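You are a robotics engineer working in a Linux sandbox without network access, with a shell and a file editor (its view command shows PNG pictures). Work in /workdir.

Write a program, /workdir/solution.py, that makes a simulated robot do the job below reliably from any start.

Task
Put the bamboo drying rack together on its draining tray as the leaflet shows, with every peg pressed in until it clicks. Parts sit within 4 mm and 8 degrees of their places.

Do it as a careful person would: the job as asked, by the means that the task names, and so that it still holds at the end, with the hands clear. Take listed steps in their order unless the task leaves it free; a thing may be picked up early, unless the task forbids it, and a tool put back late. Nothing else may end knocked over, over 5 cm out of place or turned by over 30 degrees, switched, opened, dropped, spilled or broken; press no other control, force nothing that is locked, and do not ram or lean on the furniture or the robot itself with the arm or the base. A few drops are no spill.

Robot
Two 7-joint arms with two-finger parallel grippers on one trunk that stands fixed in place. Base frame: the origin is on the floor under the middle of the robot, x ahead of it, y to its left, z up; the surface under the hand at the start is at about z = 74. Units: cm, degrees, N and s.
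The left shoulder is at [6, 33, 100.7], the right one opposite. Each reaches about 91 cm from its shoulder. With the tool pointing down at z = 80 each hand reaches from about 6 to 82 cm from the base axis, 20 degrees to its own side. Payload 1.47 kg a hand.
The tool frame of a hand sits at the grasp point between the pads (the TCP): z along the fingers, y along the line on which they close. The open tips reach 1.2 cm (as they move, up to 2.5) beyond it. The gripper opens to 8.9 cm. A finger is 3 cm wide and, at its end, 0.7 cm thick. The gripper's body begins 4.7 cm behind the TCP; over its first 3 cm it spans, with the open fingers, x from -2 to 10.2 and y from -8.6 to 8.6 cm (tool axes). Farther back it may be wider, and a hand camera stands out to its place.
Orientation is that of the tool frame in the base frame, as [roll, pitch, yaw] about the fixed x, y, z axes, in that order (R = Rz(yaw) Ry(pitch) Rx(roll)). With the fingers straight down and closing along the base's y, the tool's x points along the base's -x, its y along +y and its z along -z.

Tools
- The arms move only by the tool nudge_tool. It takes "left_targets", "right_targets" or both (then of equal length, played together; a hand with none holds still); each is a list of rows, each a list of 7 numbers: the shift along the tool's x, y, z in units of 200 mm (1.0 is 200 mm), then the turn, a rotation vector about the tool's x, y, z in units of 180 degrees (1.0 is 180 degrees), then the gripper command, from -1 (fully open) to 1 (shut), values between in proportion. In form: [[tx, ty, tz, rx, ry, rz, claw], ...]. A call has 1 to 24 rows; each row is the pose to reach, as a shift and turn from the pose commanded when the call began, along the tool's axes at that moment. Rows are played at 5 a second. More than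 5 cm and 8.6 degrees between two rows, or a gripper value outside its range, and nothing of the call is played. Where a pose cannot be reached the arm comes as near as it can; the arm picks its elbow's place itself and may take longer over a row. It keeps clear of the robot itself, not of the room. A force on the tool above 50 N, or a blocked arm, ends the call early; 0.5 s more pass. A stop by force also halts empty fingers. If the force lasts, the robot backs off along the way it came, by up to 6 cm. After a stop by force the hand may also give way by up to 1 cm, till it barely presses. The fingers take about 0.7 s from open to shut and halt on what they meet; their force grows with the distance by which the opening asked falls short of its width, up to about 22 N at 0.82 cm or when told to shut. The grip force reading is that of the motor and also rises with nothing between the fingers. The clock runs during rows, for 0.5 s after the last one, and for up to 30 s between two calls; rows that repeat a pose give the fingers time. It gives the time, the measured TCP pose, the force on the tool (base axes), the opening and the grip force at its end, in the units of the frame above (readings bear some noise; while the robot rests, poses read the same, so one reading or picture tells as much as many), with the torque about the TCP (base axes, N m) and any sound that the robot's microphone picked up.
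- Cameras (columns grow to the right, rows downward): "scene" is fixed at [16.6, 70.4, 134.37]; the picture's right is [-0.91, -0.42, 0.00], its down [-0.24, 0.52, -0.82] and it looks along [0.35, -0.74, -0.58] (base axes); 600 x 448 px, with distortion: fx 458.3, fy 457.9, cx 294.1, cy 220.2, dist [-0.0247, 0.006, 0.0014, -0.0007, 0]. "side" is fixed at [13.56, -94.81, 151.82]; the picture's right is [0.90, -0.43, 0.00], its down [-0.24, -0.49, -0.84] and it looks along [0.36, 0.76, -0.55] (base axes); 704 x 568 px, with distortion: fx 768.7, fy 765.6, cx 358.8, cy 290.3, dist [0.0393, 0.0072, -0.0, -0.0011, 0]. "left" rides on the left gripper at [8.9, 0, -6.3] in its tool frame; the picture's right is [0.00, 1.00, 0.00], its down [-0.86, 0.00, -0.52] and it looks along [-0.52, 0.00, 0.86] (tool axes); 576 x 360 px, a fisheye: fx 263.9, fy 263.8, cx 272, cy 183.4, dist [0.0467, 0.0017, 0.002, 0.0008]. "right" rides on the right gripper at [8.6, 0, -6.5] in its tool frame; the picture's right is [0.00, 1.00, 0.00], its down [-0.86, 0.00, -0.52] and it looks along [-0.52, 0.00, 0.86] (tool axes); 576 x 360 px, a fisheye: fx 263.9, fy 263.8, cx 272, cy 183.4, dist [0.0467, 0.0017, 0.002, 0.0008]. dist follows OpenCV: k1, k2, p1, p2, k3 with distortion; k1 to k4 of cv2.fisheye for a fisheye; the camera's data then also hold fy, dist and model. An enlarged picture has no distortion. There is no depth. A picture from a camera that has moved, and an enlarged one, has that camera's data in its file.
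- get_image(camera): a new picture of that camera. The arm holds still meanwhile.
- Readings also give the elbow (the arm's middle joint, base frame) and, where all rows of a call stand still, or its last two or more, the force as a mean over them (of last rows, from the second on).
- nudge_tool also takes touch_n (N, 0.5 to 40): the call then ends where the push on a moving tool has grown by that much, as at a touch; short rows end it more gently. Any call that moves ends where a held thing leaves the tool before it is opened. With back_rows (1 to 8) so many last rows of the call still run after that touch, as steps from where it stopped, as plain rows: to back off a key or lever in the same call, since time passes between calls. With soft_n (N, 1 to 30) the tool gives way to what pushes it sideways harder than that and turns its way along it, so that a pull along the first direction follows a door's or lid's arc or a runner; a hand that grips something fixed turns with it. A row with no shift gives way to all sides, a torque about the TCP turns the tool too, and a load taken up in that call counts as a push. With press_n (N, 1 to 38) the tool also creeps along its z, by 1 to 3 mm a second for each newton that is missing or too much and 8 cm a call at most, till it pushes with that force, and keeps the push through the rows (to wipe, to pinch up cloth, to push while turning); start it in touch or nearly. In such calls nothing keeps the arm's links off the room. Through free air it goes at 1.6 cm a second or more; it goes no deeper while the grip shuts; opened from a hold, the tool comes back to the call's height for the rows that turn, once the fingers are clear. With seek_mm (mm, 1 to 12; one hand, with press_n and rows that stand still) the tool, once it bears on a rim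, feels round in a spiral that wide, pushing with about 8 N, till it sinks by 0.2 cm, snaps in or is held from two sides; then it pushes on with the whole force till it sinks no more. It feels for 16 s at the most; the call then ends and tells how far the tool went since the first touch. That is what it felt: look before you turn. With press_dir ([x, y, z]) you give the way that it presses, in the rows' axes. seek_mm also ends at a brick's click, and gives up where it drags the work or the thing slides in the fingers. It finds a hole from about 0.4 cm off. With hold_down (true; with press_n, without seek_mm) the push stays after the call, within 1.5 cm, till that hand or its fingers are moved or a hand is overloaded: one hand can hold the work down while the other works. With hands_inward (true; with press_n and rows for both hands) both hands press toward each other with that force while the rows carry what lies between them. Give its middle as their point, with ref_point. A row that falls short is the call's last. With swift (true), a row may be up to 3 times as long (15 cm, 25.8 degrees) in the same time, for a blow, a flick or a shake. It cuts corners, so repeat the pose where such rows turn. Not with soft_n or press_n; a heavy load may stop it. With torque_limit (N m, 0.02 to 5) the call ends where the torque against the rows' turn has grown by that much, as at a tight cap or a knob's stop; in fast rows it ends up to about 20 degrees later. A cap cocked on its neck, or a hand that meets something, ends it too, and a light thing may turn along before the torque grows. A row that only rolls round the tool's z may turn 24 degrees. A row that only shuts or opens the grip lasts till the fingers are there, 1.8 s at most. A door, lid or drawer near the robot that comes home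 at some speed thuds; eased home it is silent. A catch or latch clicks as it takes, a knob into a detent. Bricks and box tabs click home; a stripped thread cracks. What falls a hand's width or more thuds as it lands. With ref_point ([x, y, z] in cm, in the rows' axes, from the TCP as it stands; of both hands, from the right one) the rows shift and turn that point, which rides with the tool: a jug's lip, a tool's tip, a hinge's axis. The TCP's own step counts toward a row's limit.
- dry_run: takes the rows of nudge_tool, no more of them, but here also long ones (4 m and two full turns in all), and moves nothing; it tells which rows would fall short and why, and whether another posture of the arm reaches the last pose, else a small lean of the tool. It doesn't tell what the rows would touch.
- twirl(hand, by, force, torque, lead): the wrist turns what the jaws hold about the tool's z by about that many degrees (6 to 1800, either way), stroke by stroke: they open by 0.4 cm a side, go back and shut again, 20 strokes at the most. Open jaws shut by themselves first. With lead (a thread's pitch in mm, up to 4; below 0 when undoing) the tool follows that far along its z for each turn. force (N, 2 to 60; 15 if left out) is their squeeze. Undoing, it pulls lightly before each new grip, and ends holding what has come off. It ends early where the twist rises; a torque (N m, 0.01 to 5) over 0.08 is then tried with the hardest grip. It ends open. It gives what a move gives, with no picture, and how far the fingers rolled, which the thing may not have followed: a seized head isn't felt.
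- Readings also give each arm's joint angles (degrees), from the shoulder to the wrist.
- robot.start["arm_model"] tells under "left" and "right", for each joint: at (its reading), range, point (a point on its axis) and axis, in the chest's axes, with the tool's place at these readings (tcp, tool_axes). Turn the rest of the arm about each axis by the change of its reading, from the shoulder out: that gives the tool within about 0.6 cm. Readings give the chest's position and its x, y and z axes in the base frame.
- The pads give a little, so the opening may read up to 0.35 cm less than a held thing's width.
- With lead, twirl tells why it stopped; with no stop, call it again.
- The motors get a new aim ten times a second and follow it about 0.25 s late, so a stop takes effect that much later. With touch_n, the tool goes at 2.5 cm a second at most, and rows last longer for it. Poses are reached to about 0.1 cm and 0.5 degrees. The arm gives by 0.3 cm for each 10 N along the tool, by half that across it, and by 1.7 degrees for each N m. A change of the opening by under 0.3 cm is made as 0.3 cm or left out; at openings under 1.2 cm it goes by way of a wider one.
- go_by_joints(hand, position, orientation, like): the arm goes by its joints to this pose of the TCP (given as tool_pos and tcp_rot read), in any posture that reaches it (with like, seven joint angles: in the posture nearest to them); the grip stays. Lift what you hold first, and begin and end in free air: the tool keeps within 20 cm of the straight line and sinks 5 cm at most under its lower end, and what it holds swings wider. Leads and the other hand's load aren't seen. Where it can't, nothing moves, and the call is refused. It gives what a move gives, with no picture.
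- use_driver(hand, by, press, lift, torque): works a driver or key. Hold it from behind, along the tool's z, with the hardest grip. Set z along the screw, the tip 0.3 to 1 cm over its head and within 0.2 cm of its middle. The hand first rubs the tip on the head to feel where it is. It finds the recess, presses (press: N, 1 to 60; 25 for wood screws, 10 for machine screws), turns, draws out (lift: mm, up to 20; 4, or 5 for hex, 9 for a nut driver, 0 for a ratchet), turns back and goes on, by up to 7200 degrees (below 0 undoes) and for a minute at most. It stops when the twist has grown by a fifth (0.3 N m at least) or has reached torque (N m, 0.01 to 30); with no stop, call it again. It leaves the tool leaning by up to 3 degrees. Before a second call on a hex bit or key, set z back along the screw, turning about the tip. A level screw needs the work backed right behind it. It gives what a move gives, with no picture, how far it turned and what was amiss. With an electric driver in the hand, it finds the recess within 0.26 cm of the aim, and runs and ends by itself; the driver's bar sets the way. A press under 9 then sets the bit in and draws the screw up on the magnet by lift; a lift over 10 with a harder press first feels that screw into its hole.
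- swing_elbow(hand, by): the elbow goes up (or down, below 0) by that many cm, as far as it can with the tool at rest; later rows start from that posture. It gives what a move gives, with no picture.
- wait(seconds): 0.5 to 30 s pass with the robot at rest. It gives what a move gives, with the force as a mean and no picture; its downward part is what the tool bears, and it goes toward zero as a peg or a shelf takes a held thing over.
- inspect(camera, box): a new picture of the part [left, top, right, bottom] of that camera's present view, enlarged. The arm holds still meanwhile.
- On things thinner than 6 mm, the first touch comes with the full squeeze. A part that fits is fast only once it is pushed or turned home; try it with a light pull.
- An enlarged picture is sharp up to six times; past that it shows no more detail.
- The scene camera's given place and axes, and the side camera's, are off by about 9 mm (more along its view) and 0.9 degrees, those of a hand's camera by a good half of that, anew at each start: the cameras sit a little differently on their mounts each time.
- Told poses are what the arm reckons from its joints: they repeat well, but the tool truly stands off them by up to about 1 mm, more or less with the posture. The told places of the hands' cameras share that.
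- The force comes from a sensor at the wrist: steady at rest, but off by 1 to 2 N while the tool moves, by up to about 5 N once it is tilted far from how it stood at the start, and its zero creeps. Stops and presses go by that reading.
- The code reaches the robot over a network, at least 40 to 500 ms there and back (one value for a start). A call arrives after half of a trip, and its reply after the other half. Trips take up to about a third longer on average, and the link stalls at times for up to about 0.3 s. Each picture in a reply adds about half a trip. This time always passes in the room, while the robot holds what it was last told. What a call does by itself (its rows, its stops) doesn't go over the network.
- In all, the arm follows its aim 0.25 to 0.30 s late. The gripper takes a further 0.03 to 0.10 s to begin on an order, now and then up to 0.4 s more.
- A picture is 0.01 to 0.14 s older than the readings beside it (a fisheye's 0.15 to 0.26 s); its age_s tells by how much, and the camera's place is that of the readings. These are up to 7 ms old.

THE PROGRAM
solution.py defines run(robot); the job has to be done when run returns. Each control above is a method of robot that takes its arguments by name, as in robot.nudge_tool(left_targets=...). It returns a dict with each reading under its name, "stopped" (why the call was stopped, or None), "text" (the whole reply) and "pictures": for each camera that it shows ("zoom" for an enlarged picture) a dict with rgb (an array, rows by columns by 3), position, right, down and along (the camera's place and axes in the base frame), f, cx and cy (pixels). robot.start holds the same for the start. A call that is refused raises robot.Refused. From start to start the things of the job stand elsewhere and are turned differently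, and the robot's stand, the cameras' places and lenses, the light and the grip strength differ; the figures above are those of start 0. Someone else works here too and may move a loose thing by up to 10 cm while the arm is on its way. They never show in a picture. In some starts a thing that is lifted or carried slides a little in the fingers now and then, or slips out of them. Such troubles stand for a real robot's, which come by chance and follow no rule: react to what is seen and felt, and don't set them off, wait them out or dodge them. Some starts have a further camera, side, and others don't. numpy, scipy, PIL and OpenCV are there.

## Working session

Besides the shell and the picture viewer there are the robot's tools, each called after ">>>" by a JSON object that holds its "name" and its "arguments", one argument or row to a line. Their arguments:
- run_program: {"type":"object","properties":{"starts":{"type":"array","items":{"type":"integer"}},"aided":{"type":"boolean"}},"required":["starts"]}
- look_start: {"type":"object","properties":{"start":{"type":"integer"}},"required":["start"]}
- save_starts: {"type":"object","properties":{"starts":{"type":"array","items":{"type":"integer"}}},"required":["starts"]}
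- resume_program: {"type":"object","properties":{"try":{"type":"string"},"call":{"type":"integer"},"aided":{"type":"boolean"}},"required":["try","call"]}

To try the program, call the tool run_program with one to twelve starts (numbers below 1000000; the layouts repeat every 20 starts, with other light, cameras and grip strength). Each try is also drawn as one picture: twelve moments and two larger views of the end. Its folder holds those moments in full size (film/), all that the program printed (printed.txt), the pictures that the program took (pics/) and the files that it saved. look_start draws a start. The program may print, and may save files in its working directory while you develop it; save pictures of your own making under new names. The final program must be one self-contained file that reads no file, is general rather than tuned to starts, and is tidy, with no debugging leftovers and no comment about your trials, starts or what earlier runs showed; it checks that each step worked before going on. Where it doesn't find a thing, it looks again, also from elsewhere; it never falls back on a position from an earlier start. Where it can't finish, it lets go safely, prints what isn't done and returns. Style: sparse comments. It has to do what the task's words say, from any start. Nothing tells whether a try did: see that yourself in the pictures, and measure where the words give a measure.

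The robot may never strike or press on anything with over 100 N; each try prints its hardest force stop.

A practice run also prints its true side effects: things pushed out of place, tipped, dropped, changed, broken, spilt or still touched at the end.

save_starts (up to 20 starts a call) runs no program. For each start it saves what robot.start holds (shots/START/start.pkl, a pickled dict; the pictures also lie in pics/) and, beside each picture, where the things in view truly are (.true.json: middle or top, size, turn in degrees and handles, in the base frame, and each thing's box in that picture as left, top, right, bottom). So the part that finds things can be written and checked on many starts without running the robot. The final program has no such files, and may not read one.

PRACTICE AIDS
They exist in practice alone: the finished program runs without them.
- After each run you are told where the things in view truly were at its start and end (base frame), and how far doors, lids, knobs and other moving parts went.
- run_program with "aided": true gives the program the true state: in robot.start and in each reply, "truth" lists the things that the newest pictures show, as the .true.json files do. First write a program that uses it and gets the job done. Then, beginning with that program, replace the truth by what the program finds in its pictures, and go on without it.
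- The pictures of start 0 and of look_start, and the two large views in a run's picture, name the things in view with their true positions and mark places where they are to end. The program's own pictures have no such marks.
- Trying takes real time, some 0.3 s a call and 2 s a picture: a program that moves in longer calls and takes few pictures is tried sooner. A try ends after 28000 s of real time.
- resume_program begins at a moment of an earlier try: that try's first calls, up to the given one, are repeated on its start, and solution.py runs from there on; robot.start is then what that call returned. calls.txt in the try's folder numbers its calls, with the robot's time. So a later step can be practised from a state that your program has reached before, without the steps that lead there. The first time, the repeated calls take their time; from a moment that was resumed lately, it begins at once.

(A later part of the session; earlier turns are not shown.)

```bash
cd /workdir && cat dev/a_geom.py dev/b_shapes.py
```

```text
"""Assembles the bamboo drying rack: rails, slats, shelf, pegs, cup. Units: cm, degrees, N."""
import collections
import contextlib
import functools
import itertools

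import cv2
import numpy as np
from scipy.ndimage import uniform_filter
from scipy.spatial.transform import Rotation

UP = np.array([0.0, 0.0, 1.0])
DOWN_TOOL = np.diag([-1.0, 1.0, -1.0, 1.0])


class Trouble(Exception):
    """A step that did not work out and may be tried anew."""


def unit(v):
    v = np.asarray(v, float)
    return v / np.maximum(np.linalg.norm(v, axis=-1, keepdims=True), 1e-9)


def frame(position=(0, 0, 0), rotvec=(0, 0, 0)):
    T = np.eye(4)
    T[:3, :3] = cv2.Rodrigues(np.radians(np.asarray(rotvec, float)))[0]
    T[:3, 3] = position
    return T


def flat(x, y, z, yaw=0.0):
    return frame((x, y, z), (0, 0, yaw))


def inv(T):
    out = np.eye(4)
    out[:3, :3] = T[:3, :3].T
    out[:3, 3] = -T[:3, :3].T @ T[:3, 3]
    return out


def apply(T, points):
    return np.asarray(points, float) @ T[:3, :3].T + T[:3, 3]


def shifted(T, by):
    out = T.copy()
    out[:3, 3] += by
    return out


def raised(T, dz):
    return shifted(T, UP * dz)


def at_height(T, z):
    return raised(T, z - T[2, 3])


def rotvec_of(T):
    return Rotation.from_matrix(T[:3, :3]).as_rotvec(degrees=True)


def yaw_of(T):
    return np.degrees(np.arctan2(T[1, 0], T[0, 0]))


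def wrap(angle):
    return (angle + 180) % 360 - 180


def angle_between(a, b):
    return np.degrees(np.arccos(np.clip(unit(a) @ unit(b), -1, 1)))


def swing(a, b):
    """Rotation vector of the shortest turn from direction a to direction b."""
    return unit(np.cross(a, b)) * angle_between(a, b)


def swung(T, axis, position):
    """The pose at that position, turned the shortest way till its z lies along the axis."""
    out = frame(rotvec=swing(T[:3, 2], axis)) @ T
    out[:3, 3] = position
    return out


def gap(A, B):
    return np.linalg.norm(A[:3, 3] - B[:3, 3]), np.linalg.norm(rotvec_of(inv(A) @ B))


# ---------------------------------------------------------------- the kit

TABLE = 74.0
SHINE, COOL, WHITE, YELLOW = range(4)  # the picture channels in which an edge shows best
FLOOR = 0.4  # the tray's floor above the table
RAIL_Y = 6.0
NOTCH_X = (-10.6, -6.2, -1.8, 2.6)
SHELF_X = 8.8
HOLE_X = 3.0
TENON = 1.0


def box(x, y, z):
    return np.array([sorted(x), sorted(y), sorted(z)], float).T


def box_points(boxes, step):
    """Points all over the faces of the boxes."""
    out = []
    for lo, hi in boxes:
        axes = [np.linspace(a, b, int(np.ceil((b - a) / step)) + 1) for a, b in zip(lo, hi)]
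        grid = np.stack(np.meshgrid(*axes, indexing="ij"), -1).reshape(-1, 3)
        out.append(grid[((grid == lo) | (grid == hi)).any(1)])
    return np.vstack(out)


EDGE = np.dtype([(name, float, 3) for name in ("point", "tangent", "out", "face", "beyond")] + [("channel", int)])


def line_edge(a, b, out, face, channel=SHINE, step=0.5):
    """Samples along the edge of a face; `out` is the way out of that face."""
    a, b = np.array(a, float), np.array(b, float)
    length = np.linalg.norm(b - a)
    along = np.linspace(0.2, length - 0.2, max(4, int(length / step)))
    return [(a + unit(b - a) * t, unit(b - a), out, face, out, channel) for t in along]


def ring_edge(x, z, radius, outward, face_z, channel=SHINE):
    angles = np.linspace(0, 2 * np.pi, 2 * int(5 + 6 * radius), endpoint=False)
    return [(r * radius + (x, 0, z), np.cross(UP, r), outward * r, face_z * UP, outward * r, channel)
            for r in np.c_[np.cos(angles), np.sin(angles), 0 * angles]]


def silhouette(edges):
    """The same edges, for where only one of their two faces is seen."""
    return [(point, tangent, unit(np.add(face, beyond)), face, beyond, YELLOW)
            for point, tangent, _, face, beyond, _ in edges]


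class Shape:
    """Boxes for hiding and clearance, points well inside, and edges to match in pictures."""
    round = bamboo = False
    hides = False  # whether it stands tall enough to hide parts
    steep = 0.15  # how squarely a face has to look at the camera

    def __init__(self, name, size, boxes, edges=(), core=(), step=0.6):
        self.name, self.size = name, np.array(size, float)
        self.boxes = np.array(boxes)
        self.edges = np.array(list(edges), EDGE)
        self.core = np.array(core, float)
        self.skin = box_points(self.boxes, step)

    def shown(self, edges, eyes, ups):
        """For each eye and upward direction in the shape's frame: which edges show."""
        rays = unit(eyes[:, None] - edges["point"])
        face, beyond = (rays * edges["face"]).sum(2), (rays * edges["beyond"]).sum(2)
        lit = (edges["channel"] != SHINE) | (ups @ edges["face"].T > 0.6)
        return np.where(edges["channel"] == YELLOW, face * beyond < 0, (face > self.steep) & lit)

    def outline(self, pose, eye):
        return self.edges[self.shown(self.edges, apply(inv(pose), [eye]), pose[2:3, :3])[0]]


class Bar(Shape):
    """A bar along x, with notches (middle, width) cut into its top or, at a depth below 0, its underside."""
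    bamboo = hides = True

    def __init__(self, name, size, notches, depth, holes=(), hole_radius=0.0):
        hx, hy, hz = np.array(size) / 2
        s = np.sign(depth)
        cuts = [-hx] + [x + k * w / 2 for x, w in notches for k in (-1, 1)] + [hx]
        floor = s * hz - depth
        boxes = [box((-hx, hx), (-hy, hy), (-s * hz, floor))]
        corners = []  # the two ends of an edge and the two faces that meet there
        for k in (-1, 1):
            corners += [((-hx, k * hy, -s * hz), (hx, k * hy, -s * hz), (0, k, 0), (0, 0, -s)),
                        ((k * hx, -hy, -s * hz), (k * hx, hy, -s * hz), (k, 0, 0), (0, 0, -s))]
        for i, (a, b) in enumerate(zip(cuts, cuts[1:])):
            z = floor if i % 2 else s * hz
            corners += [((a, k * hy, z), (b, k * hy, z), (0, k, 0), (0, 0, s)) for k in (-1, 1)]
            if i % 2:
                continue
            boxes.append(box((a, b), (-hy, hy), (floor, z)))
            for x, k in ((a, -1), (b, 1)):
                foot, chamfer = (floor, 0.05 * (depth > 0)) if abs(x) < hx else (-z, 0)
                corners.append(((x - k * chamfer, -hy, z), (x - k * chamfer, hy, z), (k, 0, 0), (0, 0, s)))
                if abs(z - foot) > 0.5:
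                    corners += [((x, j * hy, foot), (x, j * hy, z), (k, 0, 0), (0, j, 0)) for j in (-1, 1)]
        edges = []
        for a, b, one, other in corners:
            step = 0.5 if a[0] != b[0] else 0.25
            line = line_edge(a, b, one, other, step=step)
            edges += line + line_edge(a, b, other, one, step=step) + silhouette(line)
        for x, k in itertools.product(holes, (-1, 1)):
            edges += ring_edge(x, k * hz, hole_radius, -1, k)
        along = np.array([0.9, -0.9, 0.45, -0.45, 0.7, -0.7, 0.2, -0.2]) * hx
        core = [(x, 0, 0) for x in along if hole_radius < 1 or abs(x) > 3]
        super().__init__(name, size, boxes, edges, core)
        self.period = 360 if depth > 0 else 180


class Rod(Shape):
    """A round thing along z. Its edges are given in a frame whose x points at the eye."""
    round = hides = True
    period = 360

    def __init__(self, name, steps, edges, core=()):
        boxes = [box((-radius * a, radius * a), (-radius * b, radius * b), span)
                 for radius, span in steps for a, b in ((0.95, 0.4), (0.4, 0.95), (0.72, 0.72))]
        radius, (_, top) = steps[0]
        super().__init__(name, (2 * radius, 2 * radius, 2 * top), boxes, edges, core)


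def flanks(radius, low, high, channel):
    return [(point, tangent, out, (1, 0, 0), (-1, 0, 0), channel) for k in (-1, 1)
            for point, tangent, out, *_ in line_edge((0, k * radius, low), (0, k * radius, high), (0, k, 0), UP, step=0.3)]


class Peg(Rod):
    bamboo = True
    steep = 0.7

    def __init__(self, radius=0.64, half=4.25, tenon_radius=0.4):
        shoulder = TENON - half
        edges = flanks(radius, shoulder, half - 0.2, YELLOW) + flanks(tenon_radius, -half, shoulder, YELLOW)
        edges += ring_edge(0, half - 0.05, radius - 0.04, 1, 1) + silhouette(ring_edge(0, half - 0.05, radius, 1, 1))
        edges += silhouette(ring_edge(0, shoulder, radius, 1, -1) + ring_edge(0, -half, tenon_radius - 0.1, 1, -1))
        core = [(0, 0, z) for z in (3.4, -2.7, 1.2, -1.2, 2.3)]
        super().__init__("peg", [(radius, (shoulder, half)), (tenon_radius, (-half, shoulder))], edges, core)


class Cup(Rod):
    def __init__(self, radius=2.2, half=5.0):
        edges = ring_edge(0, half, radius, 1, 1, WHITE) + ring_edge(0, half, radius - 0.3, -1, 1, WHITE)
        edges += flanks(radius, -half, half, WHITE)
        edges += [(point, tangent, end, out, end, WHITE)
                  for k in (-1, 1) for point, tangent, out, end, *_ in ring_edge(0, k * half, radius, 1, k)]
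        core = [(x, y, z) for x, y in ((0, 1.5), (0, -1.5), (1.5, 0), (-1.5, 0)) for z in (4, -4)]
        super().__init__("cup", [(radius, (-half, half))], edges, core)

    def shown(self, edges, eyes, ups):
        """Only what faces up is white; an upright face takes on the table's colour."""
        return super().shown(edges, eyes, ups) & (ups @ edges["face"].T > 0.5)


class Leaflet(Shape):
    """The card that stands behind the tray, from the middle of its lower edge, with y up its face."""
    hides = True

    def __init__(self, half=21.0, height=30.0):
        edges = line_edge((-half, 0, 0), (half, 0, 0), (0, -1, 0), UP, WHITE, 1.0)
        for k in (-1, 1):
            edges += line_edge((k * half, 0, 0), (k * half, 10, 0), (k, 0, 0), UP, WHITE)
        super().__init__("leaflet", (2 * half, height, 1), [box((-half, half), (0, height), (-1, 0))], edges, step=2.0)


class Tray(Shape):
    """The tray, from the middle of its underside, with x along the rails."""
    period = 180

    def __init__(self, hx=14.036, hy=9.518, rim=1.40, wall=1.52, inner=0.796, outer=1.107, end=13.126, bead=0.175):
        boxes = [box((-13.8, 13.8), (-9.3, 9.3), (0, FLOOR))]
        edges = []
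        x, y, z = hx - bead, hy - bead, rim - bead
        for k in (-1, 1):
            boxes += [box((-13, 13), (k * 9.25, k * 9.45), (0, z)), box((k * 13.75, k * 13.95), (-8.5, 8.5), (0, z))]
            edges += line_edge((-12.6, k * y, z), (12.6, k * y, z), (0, k, 0), UP, COOL)
            edges += line_edge((k * x, -8.1, z), (k * x, 8.1, z), (k, 0, 0), UP, COOL)
            for c in (-RAIL_Y, RAIL_Y):
                boxes.append(box((k * end, k * 13.5), (c - outer, c + outer), (0, wall)))
                edges += line_edge((k * end, c - 0.7, wall), (k * end, c + 0.7, wall), (-k, 0, 0), UP, WHITE)
                for j in (-1, 1):
                    boxes.append(box((k * 11, k * end), (c + j * inner, c + j * outer), (0, wall)))
                    for d, out in ((inner, -j), (outer, j)):
                        edges += line_edge((k * 11.1, c + j * d, wall), (k * 12.9, c + j * d, wall),
                                           (0, out, 0), UP, WHITE, step=0.3)
        core = [(x, y, 0) for x in (12.3, -12.3, 6, -6) for y in (8, -8, 0)]
        super().__init__("tray", (28, 19, rim), boxes, edges, core)
        self.bead = bead

    def shown(self, edges, eyes, ups):
        toward = (unit(eyes[:, None] - edges["point"]) * edges["out"]).sum(2)
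        return np.where(edges["channel"] == COOL, toward < 0.15, toward > 0.08)

    def outline(self, pose, eye):
        edges = super().outline(pose, eye)
        side = unit(np.cross(edges["tangent"], edges["point"] - apply(inv(pose), eye)))
        side *= np.sign((side * (edges["out"] + UP)).sum(1))[:, None]
        edges["point"] += self.bead * side * (edges["channel"] == COOL)[:, None]
        return edges


TRAY = Tray()
RAIL = Bar("rail", (26, 1.4, 3.2), [(x, 1.92) for x in NOTCH_X] + [(SHELF_X, 5.76)], 1.0)
SLAT = Bar("slat", (17, 1.8, 2.0), [(-RAIL_Y, 1.56), (RAIL_Y, 1.56)], -0.4, (-HOLE_X, HOLE_X), 0.43)
SHELF = Bar("shelf", (17, 5.6, 1.6), [(-RAIL_Y, 1.56), (RAIL_Y, 1.56)], -0.4, (0,), 2.32)
PEG = Peg()
CUP = Cup()
LEAFLET = Leaflet()
BLOCK = Shape("peg block", (18.5, 9.5, 1.9), [box((-9.25, 9.25), (-4.75, 4.75), (0, 1.9))])


class Thing:
    def __init__(self, shape, pose):
        self.shape, self.pose = shape, pose
        self.offset = None  # its pose in the tool's frame while it is held
        self.origin = pose  # where it was last picked up
        self.share = None  # how well the last picture bore it out, if that showed it
        self.failures = collections.Counter()  # by arm

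    @property
    def place(self):
        return self.pose[:3, 3]


def tip_reach(width):
    """How far the fingertips stand beyond the TCP; they swing on links 5.5 cm long."""
    return np.sqrt(5.5 ** 2 - ((width - 2) / 2) ** 2) - 3.02


def finger_boxes(width):
    e, w = tip_reach(width), width / 2
    out = []
    for k in (-1, 1):
        out += [box((-1.55, 1.55), (k * w, k * (w + 0.7)), (e - 4.0, e)),
                box((-1.0, 1.0), (k * w, k * (w + 1.35)), (e - 4.0, e - 0.7)),
                box((-1.3, 1.3), (k * w, k * (w + 2.0)), (e - 5.4, e - 4.0)),
                box((-1.5, 1.5), (k * min(w + 0.3, 1.5), k * (w + 3.4)), (-7.0, e - 5.4))]
    return np.array(out)


BODY_BOXES = np.array([box((-2.3, 2.3), (-6.2, 6.2), (-7.7, -4.7)), box((-5.8, 3.8), (-5.2, 5.2), (-14, -7.7)),
                       box((-5, 5), (-5, 5), (-30, -14)), box((6.5, 11), (-2.2, 2.2), (-9.8, -4.9)),
                       box((3, 8), (-1, 1), (-13, -7.7))])


def hand_boxes(width):
    """The whole hand, with a margin round its body."""
    return np.vstack([finger_boxes(width), BODY_BOXES + [[-0.6], [0.6]]])


class Hand(Shape):
    hides = True

    def __init__(self, width):
        super().__init__("hand", (0, 0, 0), np.vstack([finger_boxes(width), BODY_BOXES]), step=0.8)
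```

```bash
cd /workdir && cat dev/c_vision.py
```

```text
# ---------------------------------------------------------------- seeing

TABLE_COLOUR = np.array([140, 120, 98], np.float32)


def sample(image, uv):
    pts = np.ascontiguousarray(uv.reshape(-1, 2), np.float32)
    pad = -len(pts) % 1024
    grid = np.vstack([pts, np.zeros((pad, 2), np.float32)]).reshape(-1, 1024, 2)
    if not len(grid):
        return np.zeros(uv.shape[:-1] + image.shape[2:], np.float32)
    values = cv2.remap(image, grid, None, cv2.INTER_LINEAR, borderMode=cv2.BORDER_REPLICATE)
    return values.reshape(-1, *image.shape[2:])[:len(pts)].reshape(uv.shape[:-1] + image.shape[2:])


def hidden(eye, points, pose, boxes, grow, depth=1):
    """Which points lie behind one of the boxes, seen from the eye; with a greater depth, also before them."""
    back = inv(pose)
    origin = apply(back, eye)
    ray = apply(back, points) - origin
    ray = np.where(np.abs(ray) < 1e-9, 1e-9, ray)[:, None]
    a, b = (boxes[:, 0] - grow - origin) / ray, (boxes[:, 1] + grow - origin) / ray
    enter, leave = np.minimum(a, b).max(2), np.maximum(a, b).min(2)
    return ((enter < leave) & (enter < depth) & (leave > 0)).any(1)


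class Camera:
    """What is learnt about one hand's camera: how it sits on its mount, and its colour balance."""

    def __init__(self):
        self.error = np.eye(4)
        self.gains = None


class View:
    def __init__(self, picture, camera, tool, width):
        self.camera, self.tool, self.lens = camera, tool, picture
        self.told = camera_pose(picture)
        self.slack = np.eye(4)
        self.fingers = finger_boxes(width)
        rgb = cv2.GaussianBlur(np.asarray(picture["rgb"], np.float32), (0, 0), 0.7)
        h, w, _ = rgb.shape
        x, y = np.meshgrid(np.arange(w), np.arange(h))
        usable = (x > 3) & (y > 3) & (x < w - 4) & (y < h - 4)
        usable &= np.hypot(x - picture["cx"], y - picture["cy"]) < 1.1 * picture["f"]
        self.usable = usable.astype(np.float32)
        if camera.gains is None:
            camera.gains = TABLE_COLOUR / self.table_colour(rgb)
        r, g, b = np.moveaxis(rgb * camera.gains, 2, 0)
        self.channels = np.dstack([r + g - 1.3 * b, 2 * (b - r), 1.5 * b, 2.5 * (g - 1.22 * b)])

    @property
    def pose(self):
        return self.told @ self.camera.error @ self.slack

    @property
    def eye(self):
        return self.pose[:3, 3]

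    def project(self, points):
        pose, lens = self.pose, self.lens
        d = (points - pose[:3, 3]) @ pose[:3, :3]
        r = np.hypot(d[..., 0], d[..., 1]) + 1e-9
        angle = np.minimum(np.arctan2(r, d[..., 2]), 1.5)
        a2, k = angle * angle, lens["dist"]
        scale = angle * (1 + a2 * (k[0] + a2 * (k[1] + a2 * (k[2] + a2 * k[3])))) / r
        return np.stack([lens["cx"] + lens["f"] * scale * d[..., 0], lens["cy"] + lens["fy"] * scale * d[..., 1]], -1)

    def free(self, things=()):
        """The part of the picture that neither the fingers nor these things take up."""
        mask = self.usable.copy()
        solids = [(t.pose, t.shape.boxes) for t in things if t.shape.hides]
        for pose, boxes in [(self.tool, self.fingers)] + solids:
            for one in boxes + [[-0.15], [0.15]]:
                for piece in pieces(one, 4.0):
                    uv = self.project(apply(pose, piece))
                    cv2.fillConvexPoly(mask, cv2.convexHull(uv.round().astype(np.int32)), 0)
        return mask

    def sees(self, points, things):
        seen = sample(self.usable, self.project(points)) > 0.99
        seen &= ~hidden(self.eye, points, self.tool, self.fingers, 0.08)
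        for thing in things:
            seen[seen] = ~hidden(self.eye, points[seen], thing.pose, thing.shape.boxes, -0.03)
        return seen

    def likeness(self, uv, shape):
        """From 0 to 1, how much these pixels have the shape's colour."""
        _, cool, white, yellow = np.moveaxis(sample(self.channels, uv), -1, 0)
        if shape is TRAY:
            return np.clip((cool + 45) / 20, 0, 1) * (white < 280)
        if shape is CUP:
            return np.clip((white - 130) / 40, 0, 1)
        return np.clip((yellow - 14) / 16, 0, 1)

    def table_colour(self, rgb):
        x, y = np.meshgrid(np.arange(42, 80.0), np.arange(-25, 40.0))
        uv = self.project(np.stack([x, y, 0 * x + TABLE], -1))
        colours = sample(rgb, uv)[sample(self.free(), uv) > 0.99]
        colours = colours[colours.max(1) > 40]
        warm = np.log((colours[:, 0] + 12) / (colours[:, 2] + 12))
        # The table is the commonest of the warm colours; the tray is bluer, floor and bamboo are yellower.
        levels = np.arange(0.1, 0.7, 0.01)
        votes = [np.sum(np.abs(warm - v) < 0.04) for v in levels]
        return np.median(colours[np.abs(warm - levels[np.argmax(votes)]) < 0.05], 0)


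def camera_pose(picture):
    u, _, vt = np.linalg.svd(np.c_[picture["right"], picture["down"], picture["along"]])
    pose = frame(picture["position"])
    pose[:3, :3] = u @ vt
    return pose


def pieces(one, length):
    """The corners of a box, cut into pieces short enough to stay straight in a fisheye's picture."""
    cuts = [np.linspace(a, b, int(np.ceil((b - a) / length)) + 1) for a, b in one.T]
    return [list(itertools.product(*spans)) for spans in itertools.product(*(zip(c, c[1:]) for c in cuts))]


def facing(poses, eye):
    """Poses of a round thing, turned about its axis so that x points at the eye."""
    out = poses.copy()
    z = poses[..., :3, 2]
    y = unit(np.cross(z, eye - poses[..., :3, 3] + (1e-4, 0, 0)))
    out[..., :3, 0], out[..., :3, 1] = np.cross(y, z), y
    return out


def visible_edges(view, thing, others):
    """The thing's edges that should show, in the base frame: points, tangents, ways out, channels."""
    pose = facing(thing.pose, view.eye) if thing.shape.round else thing.pose
    e = thing.shape.outline(pose, view.eye)
    points, tangents, outs = apply(pose, e["point"]), e["tangent"] @ pose[:3, :3].T, e["out"] @ pose[:3, :3].T
    others = [t for t in others if t is not thing]
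    seen = view.sees(points + 0.1 * outs, others) & view.sees(points, others + [thing] * (not thing.shape.round))
    rim = e["channel"] == YELLOW
    for other in others + [thing]:
        if other.shape.bamboo:  # bamboo has no silhouette before bamboo
            test = seen & rim
            beside = points[test] + 0.12 * outs[test] * (1 if other is thing else 2)
            seen[test] = ~hidden(view.eye, beside, other.pose, other.shape.boxes, 0, depth=9)
    return points[seen], tangents[seen], outs[seen], e["channel"][seen]


def match_edges(view, thing, others, reach):
    """For each visible edge point: the point, its normal in the picture, its channel, its offset and its strength."""
    points, tangents, outs, channel = visible_edges(view, thing, others)
    uv = view.project(points)
    along = unit(view.project(points + 0.01 * tangents) - uv)
    normals = np.c_[along[:, 1], -along[:, 0]]
    normals *= np.sign(((view.project(points + 0.01 * outs) - uv) * normals).sum(1))[:, None]
    steps = np.arange(-reach - 1.5, reach + 1.6, 0.5)
    line = uv[:, None] + steps[:, None] * normals[:, None]
    rows = np.arange(len(points))
    profile = sum(sample(view.channels, line + k * along[:, None])[rows, :, channel] for k in (-1, 0, 1)) / 3
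    slope, steps = profile[:, :-4] - profile[:, 4:], steps[2:-2]
    inner = slope[:, 1:-1]
    peaks = np.where((inner >= slope[:, :-2]) & (inner >= slope[:, 2:]), inner, 0)
    best = (peaks * np.exp(-0.5 * (steps[1:-1] / reach) ** 2)).argmax(1) + 1
    a, b, c = slope[rows, best - 1], slope[rows, best], slope[rows, best + 1]
    offsets = steps[best] + 0.25 * np.clip((a - c) / np.minimum(a - 2 * b + c, -1e-6), -1, 1)
    return points, normals, channel, offsets, np.clip((peaks[rows, best - 1] - 6) / 20, 0, 1)


def motion_rows(view, points, normals, origin, axes):
    """Pixels along the normals for each cm of shift along, and each degree of turn about, the axes."""
    uv = view.project(points)
    pull = np.stack([((view.project(points + 1e-3 * e) - uv) * normals).sum(1) * 1e3 for e in np.eye(3)], 1)
    return np.c_[pull @ axes, np.radians(np.cross(points - origin, pull) @ axes)]


def motion(step, origin, axes):
    """The move that shifts along the axes and turns about them at the origin."""
    move = frame(rotvec=axes @ step[3:])
    move[:3, 3] = origin - move[:3, :3] @ origin + axes @ step[:3]
    return move


RESTING = (1, 1, 0.03, 0.05, 0.05, 5)
LOOSE = (1, 1, 1, 5, 5, 5)
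PIXEL_NOISE = np.array([0.8, 0.8, 0.8, 1.5])  # by channel


def fit(views, things, others=(), sigma=RESTING, axes=np.eye(3), reaches=(4, 3, 2, 1.5), errors=()):
    """Moves the things as one till their edges lie on those in the views.

    Errors of the cameras' poses are fitted along; each is a transform, its freedom, and the views that it bears on.
    """
    others = list(things) + [t for t in others if t not in things]
    prior = np.concatenate([sigma] + [freedom for _, freedom, _ in errors]) ** -2.0
    origin, moved = things[0].place, np.zeros(6)
    for reach in reaches:
        blocks, offsets, weights = [], [], []
        for view, thing in itertools.product(views, things):
            points, normals, channel, off, weight = match_edges(view, thing, others, reach)
            rows = [motion_rows(view, points, normals, origin, axes)]
            if errors:
                own = -motion_rows(view, points, normals, view.eye, view.pose[:3, :3])
                rows += [own * (view in where) for _, _, where in errors]
            blocks.append(np.hstack(rows))
            offsets.append(off)
            weights.append(weight / PIXEL_NOISE[channel] ** 2)
        J, r, w = np.vstack(blocks), np.concatenate(offsets), np.concatenate(weights)
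        state = np.concatenate([moved] + [np.r_[T[:3, 3], rotvec_of(T)] for T, _, _ in errors])
        step = np.zeros(len(prior))
        for width in (1.0, 0.5, 0.3, 0.3):
            Jw = J.T * (w / (1 + ((r - J @ step) / (width * reach)) ** 2) ** 2)
            step = np.linalg.solve(Jw @ J + np.diag(prior), Jw @ r - prior * state)
        moved = moved + step[:6]
        move = motion(step[:6], origin, axes)
        origin = apply(move, origin)
        for thing in things:
            pose = move @ thing.pose
            thing.pose = swung(thing.pose, pose[:3, 2], pose[:3, 3]) if thing.shape.round else pose
        for (T, _, _), change in zip(errors, step[6:].reshape(-1, 2, 3)):
            T[:] = T @ frame(*change)


def fit_mount(views, tray):
    """Learns from its views of the tray how a camera sits on its mount."""
    errors = [(views[0].camera.error, [1] * 6, views)] + [(view.slack, [0.03] * 3 + [0.04] * 3, [view]) for view in views]
    fit(views, [tray], reaches=(12, 9, 6, 4, 3, 2, 1.5, 1.5), errors=errors)


def support(views, thing, others=()):
    """How well the pictures bear a thing out: the share of its edges found in place, and their number."""
    found = total = 0
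    for view in views:
        points, _, _, offsets, weights = match_edges(view, thing, others, 2)
        slack = np.maximum(1.2, 0.07 * view.lens["f"] / np.linalg.norm(points - view.eye, axis=1))
        found += np.sum(np.minimum(2 * weights, 1) * (np.abs(offsets) < slack))
        total += len(points)
    return found / max(total, 1), total


def contrast(views, shape, poses, margin, others=()):
    """For many poses at once: how much the inside stands out along the outline."""
    total, count = np.zeros(len(poses)), np.zeros(len(poses))
    edges = shape.edges[shape.edges["channel"] == COOL] if shape is TRAY else shape.edges
    edges = edges[np.random.default_rng(0).permutation(len(edges))[:70 if shape is TRAY else 400]]
    inward = min(margin, 0.15) if shape is CUP else margin
    for view in views:
        free, eye = view.free(others), view.eye
        for first in range(0, len(poses), 2000):
            part = slice(first, first + 2000)
            turned = facing(poses[part], eye) if shape.round else poses[part]
            turns, places = turned[:, :3, :3], turned[:, :3, 3]
            k, n = np.nonzero(shape.shown(edges, np.einsum("kij,ki->kj", turns, eye - places), turns[:, 2]))
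            points, outs = ((turns @ edges[name].T)[k, :, n] for name in ("point", "out"))
            inner, outer = (view.project(places[k] + points + d * outs) for d in (-inward, margin))
            step = (sample(view.channels, inner) - sample(view.channels, outer))[np.arange(len(n)), edges["channel"][n]]
            ok = (sample(free, inner) > 0.99) & (sample(free, outer) > 0.99)
            total[part] += np.bincount(k, np.tanh(step / 45) * ok, len(turns))
            count[part] += np.bincount(k, ok, len(turns))
    return total / (count + 15)


class Hull:
    """A grid over a box of space: where the views allow a thing of the shape's colour, and where they ask for one."""

    def __init__(self, views, shape, room, known):
        self.step, self.origin = 0.8 if shape is TRAY else 0.3, room[0]
        axes = [np.arange(a, b + 1e-6, self.step) for a, b in room.T]
        self.points = np.stack(np.meshgrid(*axes, indexing="ij"), -1)
        votes = []
        for view in views:
            uv = view.project(self.points)
            votes.append(np.where(sample(view.free(known), uv) > 0.99, view.likeness(uv, shape), 2))
        votes = np.sort(votes + [np.full(self.points.shape[:3], 2)], 0)
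        shown = (votes < 2).sum(0)
        # Of four views or more, one may have something else in front.
        self.miss = np.where(shown > 0, 1 - np.minimum(np.where(shown > 3, votes[1], votes[0]), 1), 0.3)
        if shape is not TRAY:  # the floor has the bamboo's colour, but all over
            width = int(9 / self.step)
            self.miss[uniform_filter(((self.miss < 0.5) & (shown > 0)) * 1.0, (width, width, 1)) > 0.75] = 1

    def miss_at(self, points):
        index = np.round((points - self.origin) / self.step).astype(int)
        return self.miss[tuple(np.clip(index, 0, np.array(self.miss.shape) - 1).T)]

    def fill(self, shape, turns):
        """The poses with these turns at which the shape lies within the hull."""
        anchors, out = self.points[self.miss < 0.5], []
        for turn in turns:
            spots = anchors - apply(turn, shape.core[0])
            misses = np.zeros(len(spots))
            for i, point in enumerate(apply(turn, shape.core)):
                misses += self.miss_at(spots + point)
                keep = misses < 0.7 + 0.1 * i
                spots, misses = spots[keep], misses[keep]
            out.append(poses_at(spots, turn))
        return np.concatenate(out)


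def poses_at(spots, turn):
    poses = np.tile(turn, (len(spots), 1, 1))
    poses[:, :3, 3] = spots
    return poses


def best_apart(poses, scores, shape, count):
    """The best poses that are not next to a better one."""
    found = []
    while len(found) < count and len(poses) and scores.max() > 0.2:
        best = poses[scores.argmax()]
        found.append(best)
        apart = np.linalg.norm(poses[:, :3, 3] - best[:3, 3], axis=1) > 1.5
        axes = [2] if shape.round else [0, 1, 2]
        apart |= (poses[:, :3, axes] * best[:3, axes]).sum(1).min(1) < 0.95
        poses, scores = poses[apart], scores[apart]
    return found


def search_upright(views, shape, area, level, count, known=()):
    """Likely poses, best first, of a shape that stands upright at this level within the area."""
    z = level + (0 if shape is TRAY else shape.size[2] / 2)
    reach = shape.size[2] / 2 if shape is PEG else 0
    hull = Hull(views, shape, box(*area, (z - reach, z + reach)), known)
    if shape is CUP:
        poses = poses_at(hull.points.reshape(-1, 3), np.eye(4))
    else:
        poses = hull.fill(shape, [flat(0, 0, 0, yaw) for yaw in range(0, 1 if shape.round else shape.period, 3)])
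        poses = poses[np.abs(poses[:, 2, 3] - z) < hull.step / 2]
        poses[:, 2, 3] = z
    return best_apart(poses, contrast(views, shape, poses, 0.7 if shape is TRAY else 0.35, known), shape, count)


def search_fallen(views, shape, area, count, known):
    """Likely poses, best first, of a part that lies in any way within the area."""
    hull = Hull(views, shape, box(*area, (TABLE + 0.6, TABLE + 9)), known)
    step = 80 / shape.size.max()
    along_x = frame(rotvec=(0, 90 * shape.round, 0))
    lines = hull.fill(shape, [flat(0, 0, 0, yaw) @ frame(rotvec=(0, pitch, 0)) @ along_x
                              for pitch in np.arange(0, 90 if shape.round else 35, step)
                              for yaw in np.arange(0, 360, step / np.cos(np.radians(pitch)))])
    if shape.round:
        ways = [np.eye(4), frame(rotvec=(180, 0, 0))]
    else:
        ways = [flat(0, 0, 0, yaw) @ frame(rotvec=(roll, 0, 0))
                for yaw in range(0, shape.period, 180) for roll in (0, 90, 180, 270)]
    lines = lines[np.random.default_rng(0).permutation(len(lines))[:40000 // len(ways)]]
    poses = np.concatenate([lines @ way for way in ways])
    return best_apart(poses, contrast(views, shape, poses, 0.35, known), shape, count)


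def slide_in(views, thing, others, spans, axes=np.eye(3), origin=None, margin=0.2):
    """Tries the thing on a grid of shifts and turns (span and step for each of six) and leaves it at the best."""
    ranges = [np.arange(-span, span + 1e-6, step) if span else [0] for span, step in spans]
    steps = np.array(list(itertools.product(*ranges)))
    origin = thing.place if origin is None else origin
    turns = Rotation.from_rotvec(steps[:, 3:] @ axes.T, degrees=True).as_matrix()
    poses = np.tile(np.eye(4), (len(steps), 1, 1))
    poses[:, :3, :3] = turns @ thing.pose[:3, :3]
    poses[:, :3, 3] = turns @ (thing.place - origin) + origin + steps[:, :3] @ axes.T
    scores = contrast(views, thing.shape, poses, margin, [t for t in others if t is not thing])
    scores -= 0.02 * np.sum((steps / [max(span, 1e-6) for span, _ in spans]) ** 2, 1)
    thing.pose = poses[scores.argmax()]
```

```bash
cd /workdir && cat dev/d_arm.py
```

```text
# ---------------------------------------------------------------- moving

OPEN = 8.87


class Arm:
    def __init__(self, robot, side):
        self.robot, self.side = robot, side
        self.sign = 1 if side == "left" else -1
        start = robot.start
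        model = start["arm_model"][side]
        points = np.array(model["point"])
        self.shoulder = points[1] @ np.array(start["chest axes"]) + start["chest position"]
        self.span = np.linalg.norm(points[3] - points[1]) + np.linalg.norm(points[4] - points[3])
        wrist = (points[5] - model["tcp"]) @ np.array(model["tool_axes"]).T
        self.wrist_back, self.wrist_aside = -wrist[2], np.hypot(*wrist[:2])
        self.camera = Camera()
        self.load = None
        self.clicked = False
        self.read(start)
        self.aim, self.settled, self.opening = self.pose, 1, OPEN
        self.idle_force = self.force
        self.mount = inv(self.pose) @ camera_pose(start["pictures"][side])

    def read(self, reply):
        self.pose = frame(reply[self.side + "_tool_pos"])
        self.pose[:3, :3] = Rotation.from_euler("xyz", reply[self.side + "_tcp_rot"], degrees=True).as_matrix()
        self.joints = np.array(reply[self.side + "_joint angles"])
        self.width = reply[self.side + "_width"]
        self.force = np.array(reply[self.side + "_ft_force"])
        self.listen(reply)
        if self.load:
            self.load.pose = self.pose @ self.load.offset

    @property
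    def push(self):
        return self.force - self.idle_force

    def listen(self, reply):
        self.clicked |= any(word in str(reply.get("heard")) for word in ("snap", "click"))

    def reach(self, tool):
        """How much of the arm's stretch is left at this pose, and about how far its last joint is turned."""
        x, y, z = apply(inv(tool), self.shoulder)
        spare = self.span - np.hypot(np.hypot(x, y) - self.wrist_aside, z + self.wrist_back)
        return spare, np.degrees(np.arctan2(-y, -x))

    def path(self, start, goal, twist, stride):
        """Straight steps to the goal, rolling the way round that the wrist allows."""
        lean = swing(start[:3, 2], goal[:3, 2])
        leant = swung(start, goal[:3, 2], goal[:3, 3])
        roll = rotvec_of(inv(leant) @ goal)[2]
        wanted = twist + wrap(self.reach(leant)[1] - twist) - self.reach(goal)[1]
        roll += 360 * round((wanted - roll) / 360)
        shift = goal[:3, 3] - start[:3, 3]
        n = int(np.ceil(max(1, np.linalg.norm(shift) / stride, np.hypot(np.linalg.norm(lean), roll) / 8)))
        steps = []
        for t in np.arange(1, n + 1) / n:
            steps.append(frame(rotvec=lean * t) @ start @ frame(rotvec=(0, 0, roll * t)))
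            steps[-1][:3, 3] = start[:3, 3] + shift * t
        return steps

    def route(self, goals, stride):
        twist = self.reach(self.aim)[1]
        twist += 360 * round((self.sign * self.joints[6] - twist) / 360)
        steps = [self.aim]
        for goal in goals:
            steps += self.path(steps[-1], goal, twist, stride)
            twist = self.reach(goal)[1]
        return steps[1:]

    def play(self, steps, **options):
        """Plays the poses as rows; tells whether nothing stopped them."""
        for part in np.array_split(steps, np.ceil(len(steps) / 24)):
            changes = inv(self.aim) @ part
            rows = [[*d[:3, 3] / 20, *rotvec_of(d) / 180, 1 - 2 * self.opening / OPEN] for d in changes]
            try:
                reply = self.robot.nudge_tool(**{self.side + "_targets": np.array(rows).tolist()}, **options)
            except self.robot.Refused as refusal:
                raise Trouble(refusal) from refusal
            self.read(reply)
            self.aim = part[-1]
            if reply["stopped"] or "press_n" in options or "as far as the arm can" in reply["text"]:
                self.aim, self.settled = self.pose, 0
            if reply["stopped"]:
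                return False
        return True

    def move(self, *goals, stride=4.0):
        """Goes through the goals in free air; tells whether it got there."""
        if not self.play(self.route(goals, stride) + [goals[-1]]):
            return False
        # Rows count from the commanded pose, which after a stop is known only through the readings.
        miss = inv(self.aim) @ self.pose
        distance, angle = gap(self.pose, goals[-1])
        self.settled = self.settled + 1 if distance < 0.15 and angle < 0.6 else 1
        self.aim = self.aim @ frame(miss[:3, 3] / self.settled, rotvec_of(miss) / self.settled)
        return distance < 0.6 and angle < 2.5

    def feel(self, *goals, force, stride):
        """Goes slowly through the goals; tells whether a touch of that force ended the move."""
        return not self.play(self.route(goals, stride) + [goals[-1]], touch_n=force)

    def feel_round(self):
        """Feels round for a hole on whose rim the load stands."""
        self.play([self.aim] * 4, press_n=8, seek_mm=5, press_dir=(-self.aim[2, :3]).tolist())

    def grip(self, opening):
        self.opening = opening
        self.play([self.aim] * 2)

    def look(self):
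        reply = self.robot.get_image(camera=self.side)
        self.listen(reply)
        return View(reply["pictures"][self.side], self.camera, self.pose, self.width)

    def looking(self, eye, target, heading):
        """The tool pose that puts the camera at `eye`, looking at the target."""
        camera = flat(0, 0, 0, heading) @ DOWN_TOOL @ self.mount
        return swung(camera, np.subtract(target, eye), eye) @ inv(self.mount)

    def park(self):
        """Takes the hand out of the way and brings the elbow back up if it has wandered."""
        home = flat(38, 42 * self.sign, TABLE + 32, 90 * self.sign) @ DOWN_TOOL
        arrived = self.move(raised(self.aim, max(0, TABLE + 24 - self.aim[2, 3])), home)
        if abs(self.joints[2]) > 35 or not arrived:
            x, y, _ = home[:3, 3] - self.shoulder
            like = [-self.sign * np.degrees(np.arctan2(y, x)), -25, 0, 125, 0, 80, self.sign * self.reach(home)[1]]
            orientation = Rotation.from_matrix(home[:3, :3]).as_euler("xyz", degrees=True)
            with contextlib.suppress(self.robot.Refused):
                self.read(self.robot.go_by_joints(hand=self.side, position=home[:3, 3].tolist(),
                                                  orientation=orientation.tolist(), like=np.array(like).tolist()))
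                self.aim, self.settled = self.pose, 0
```

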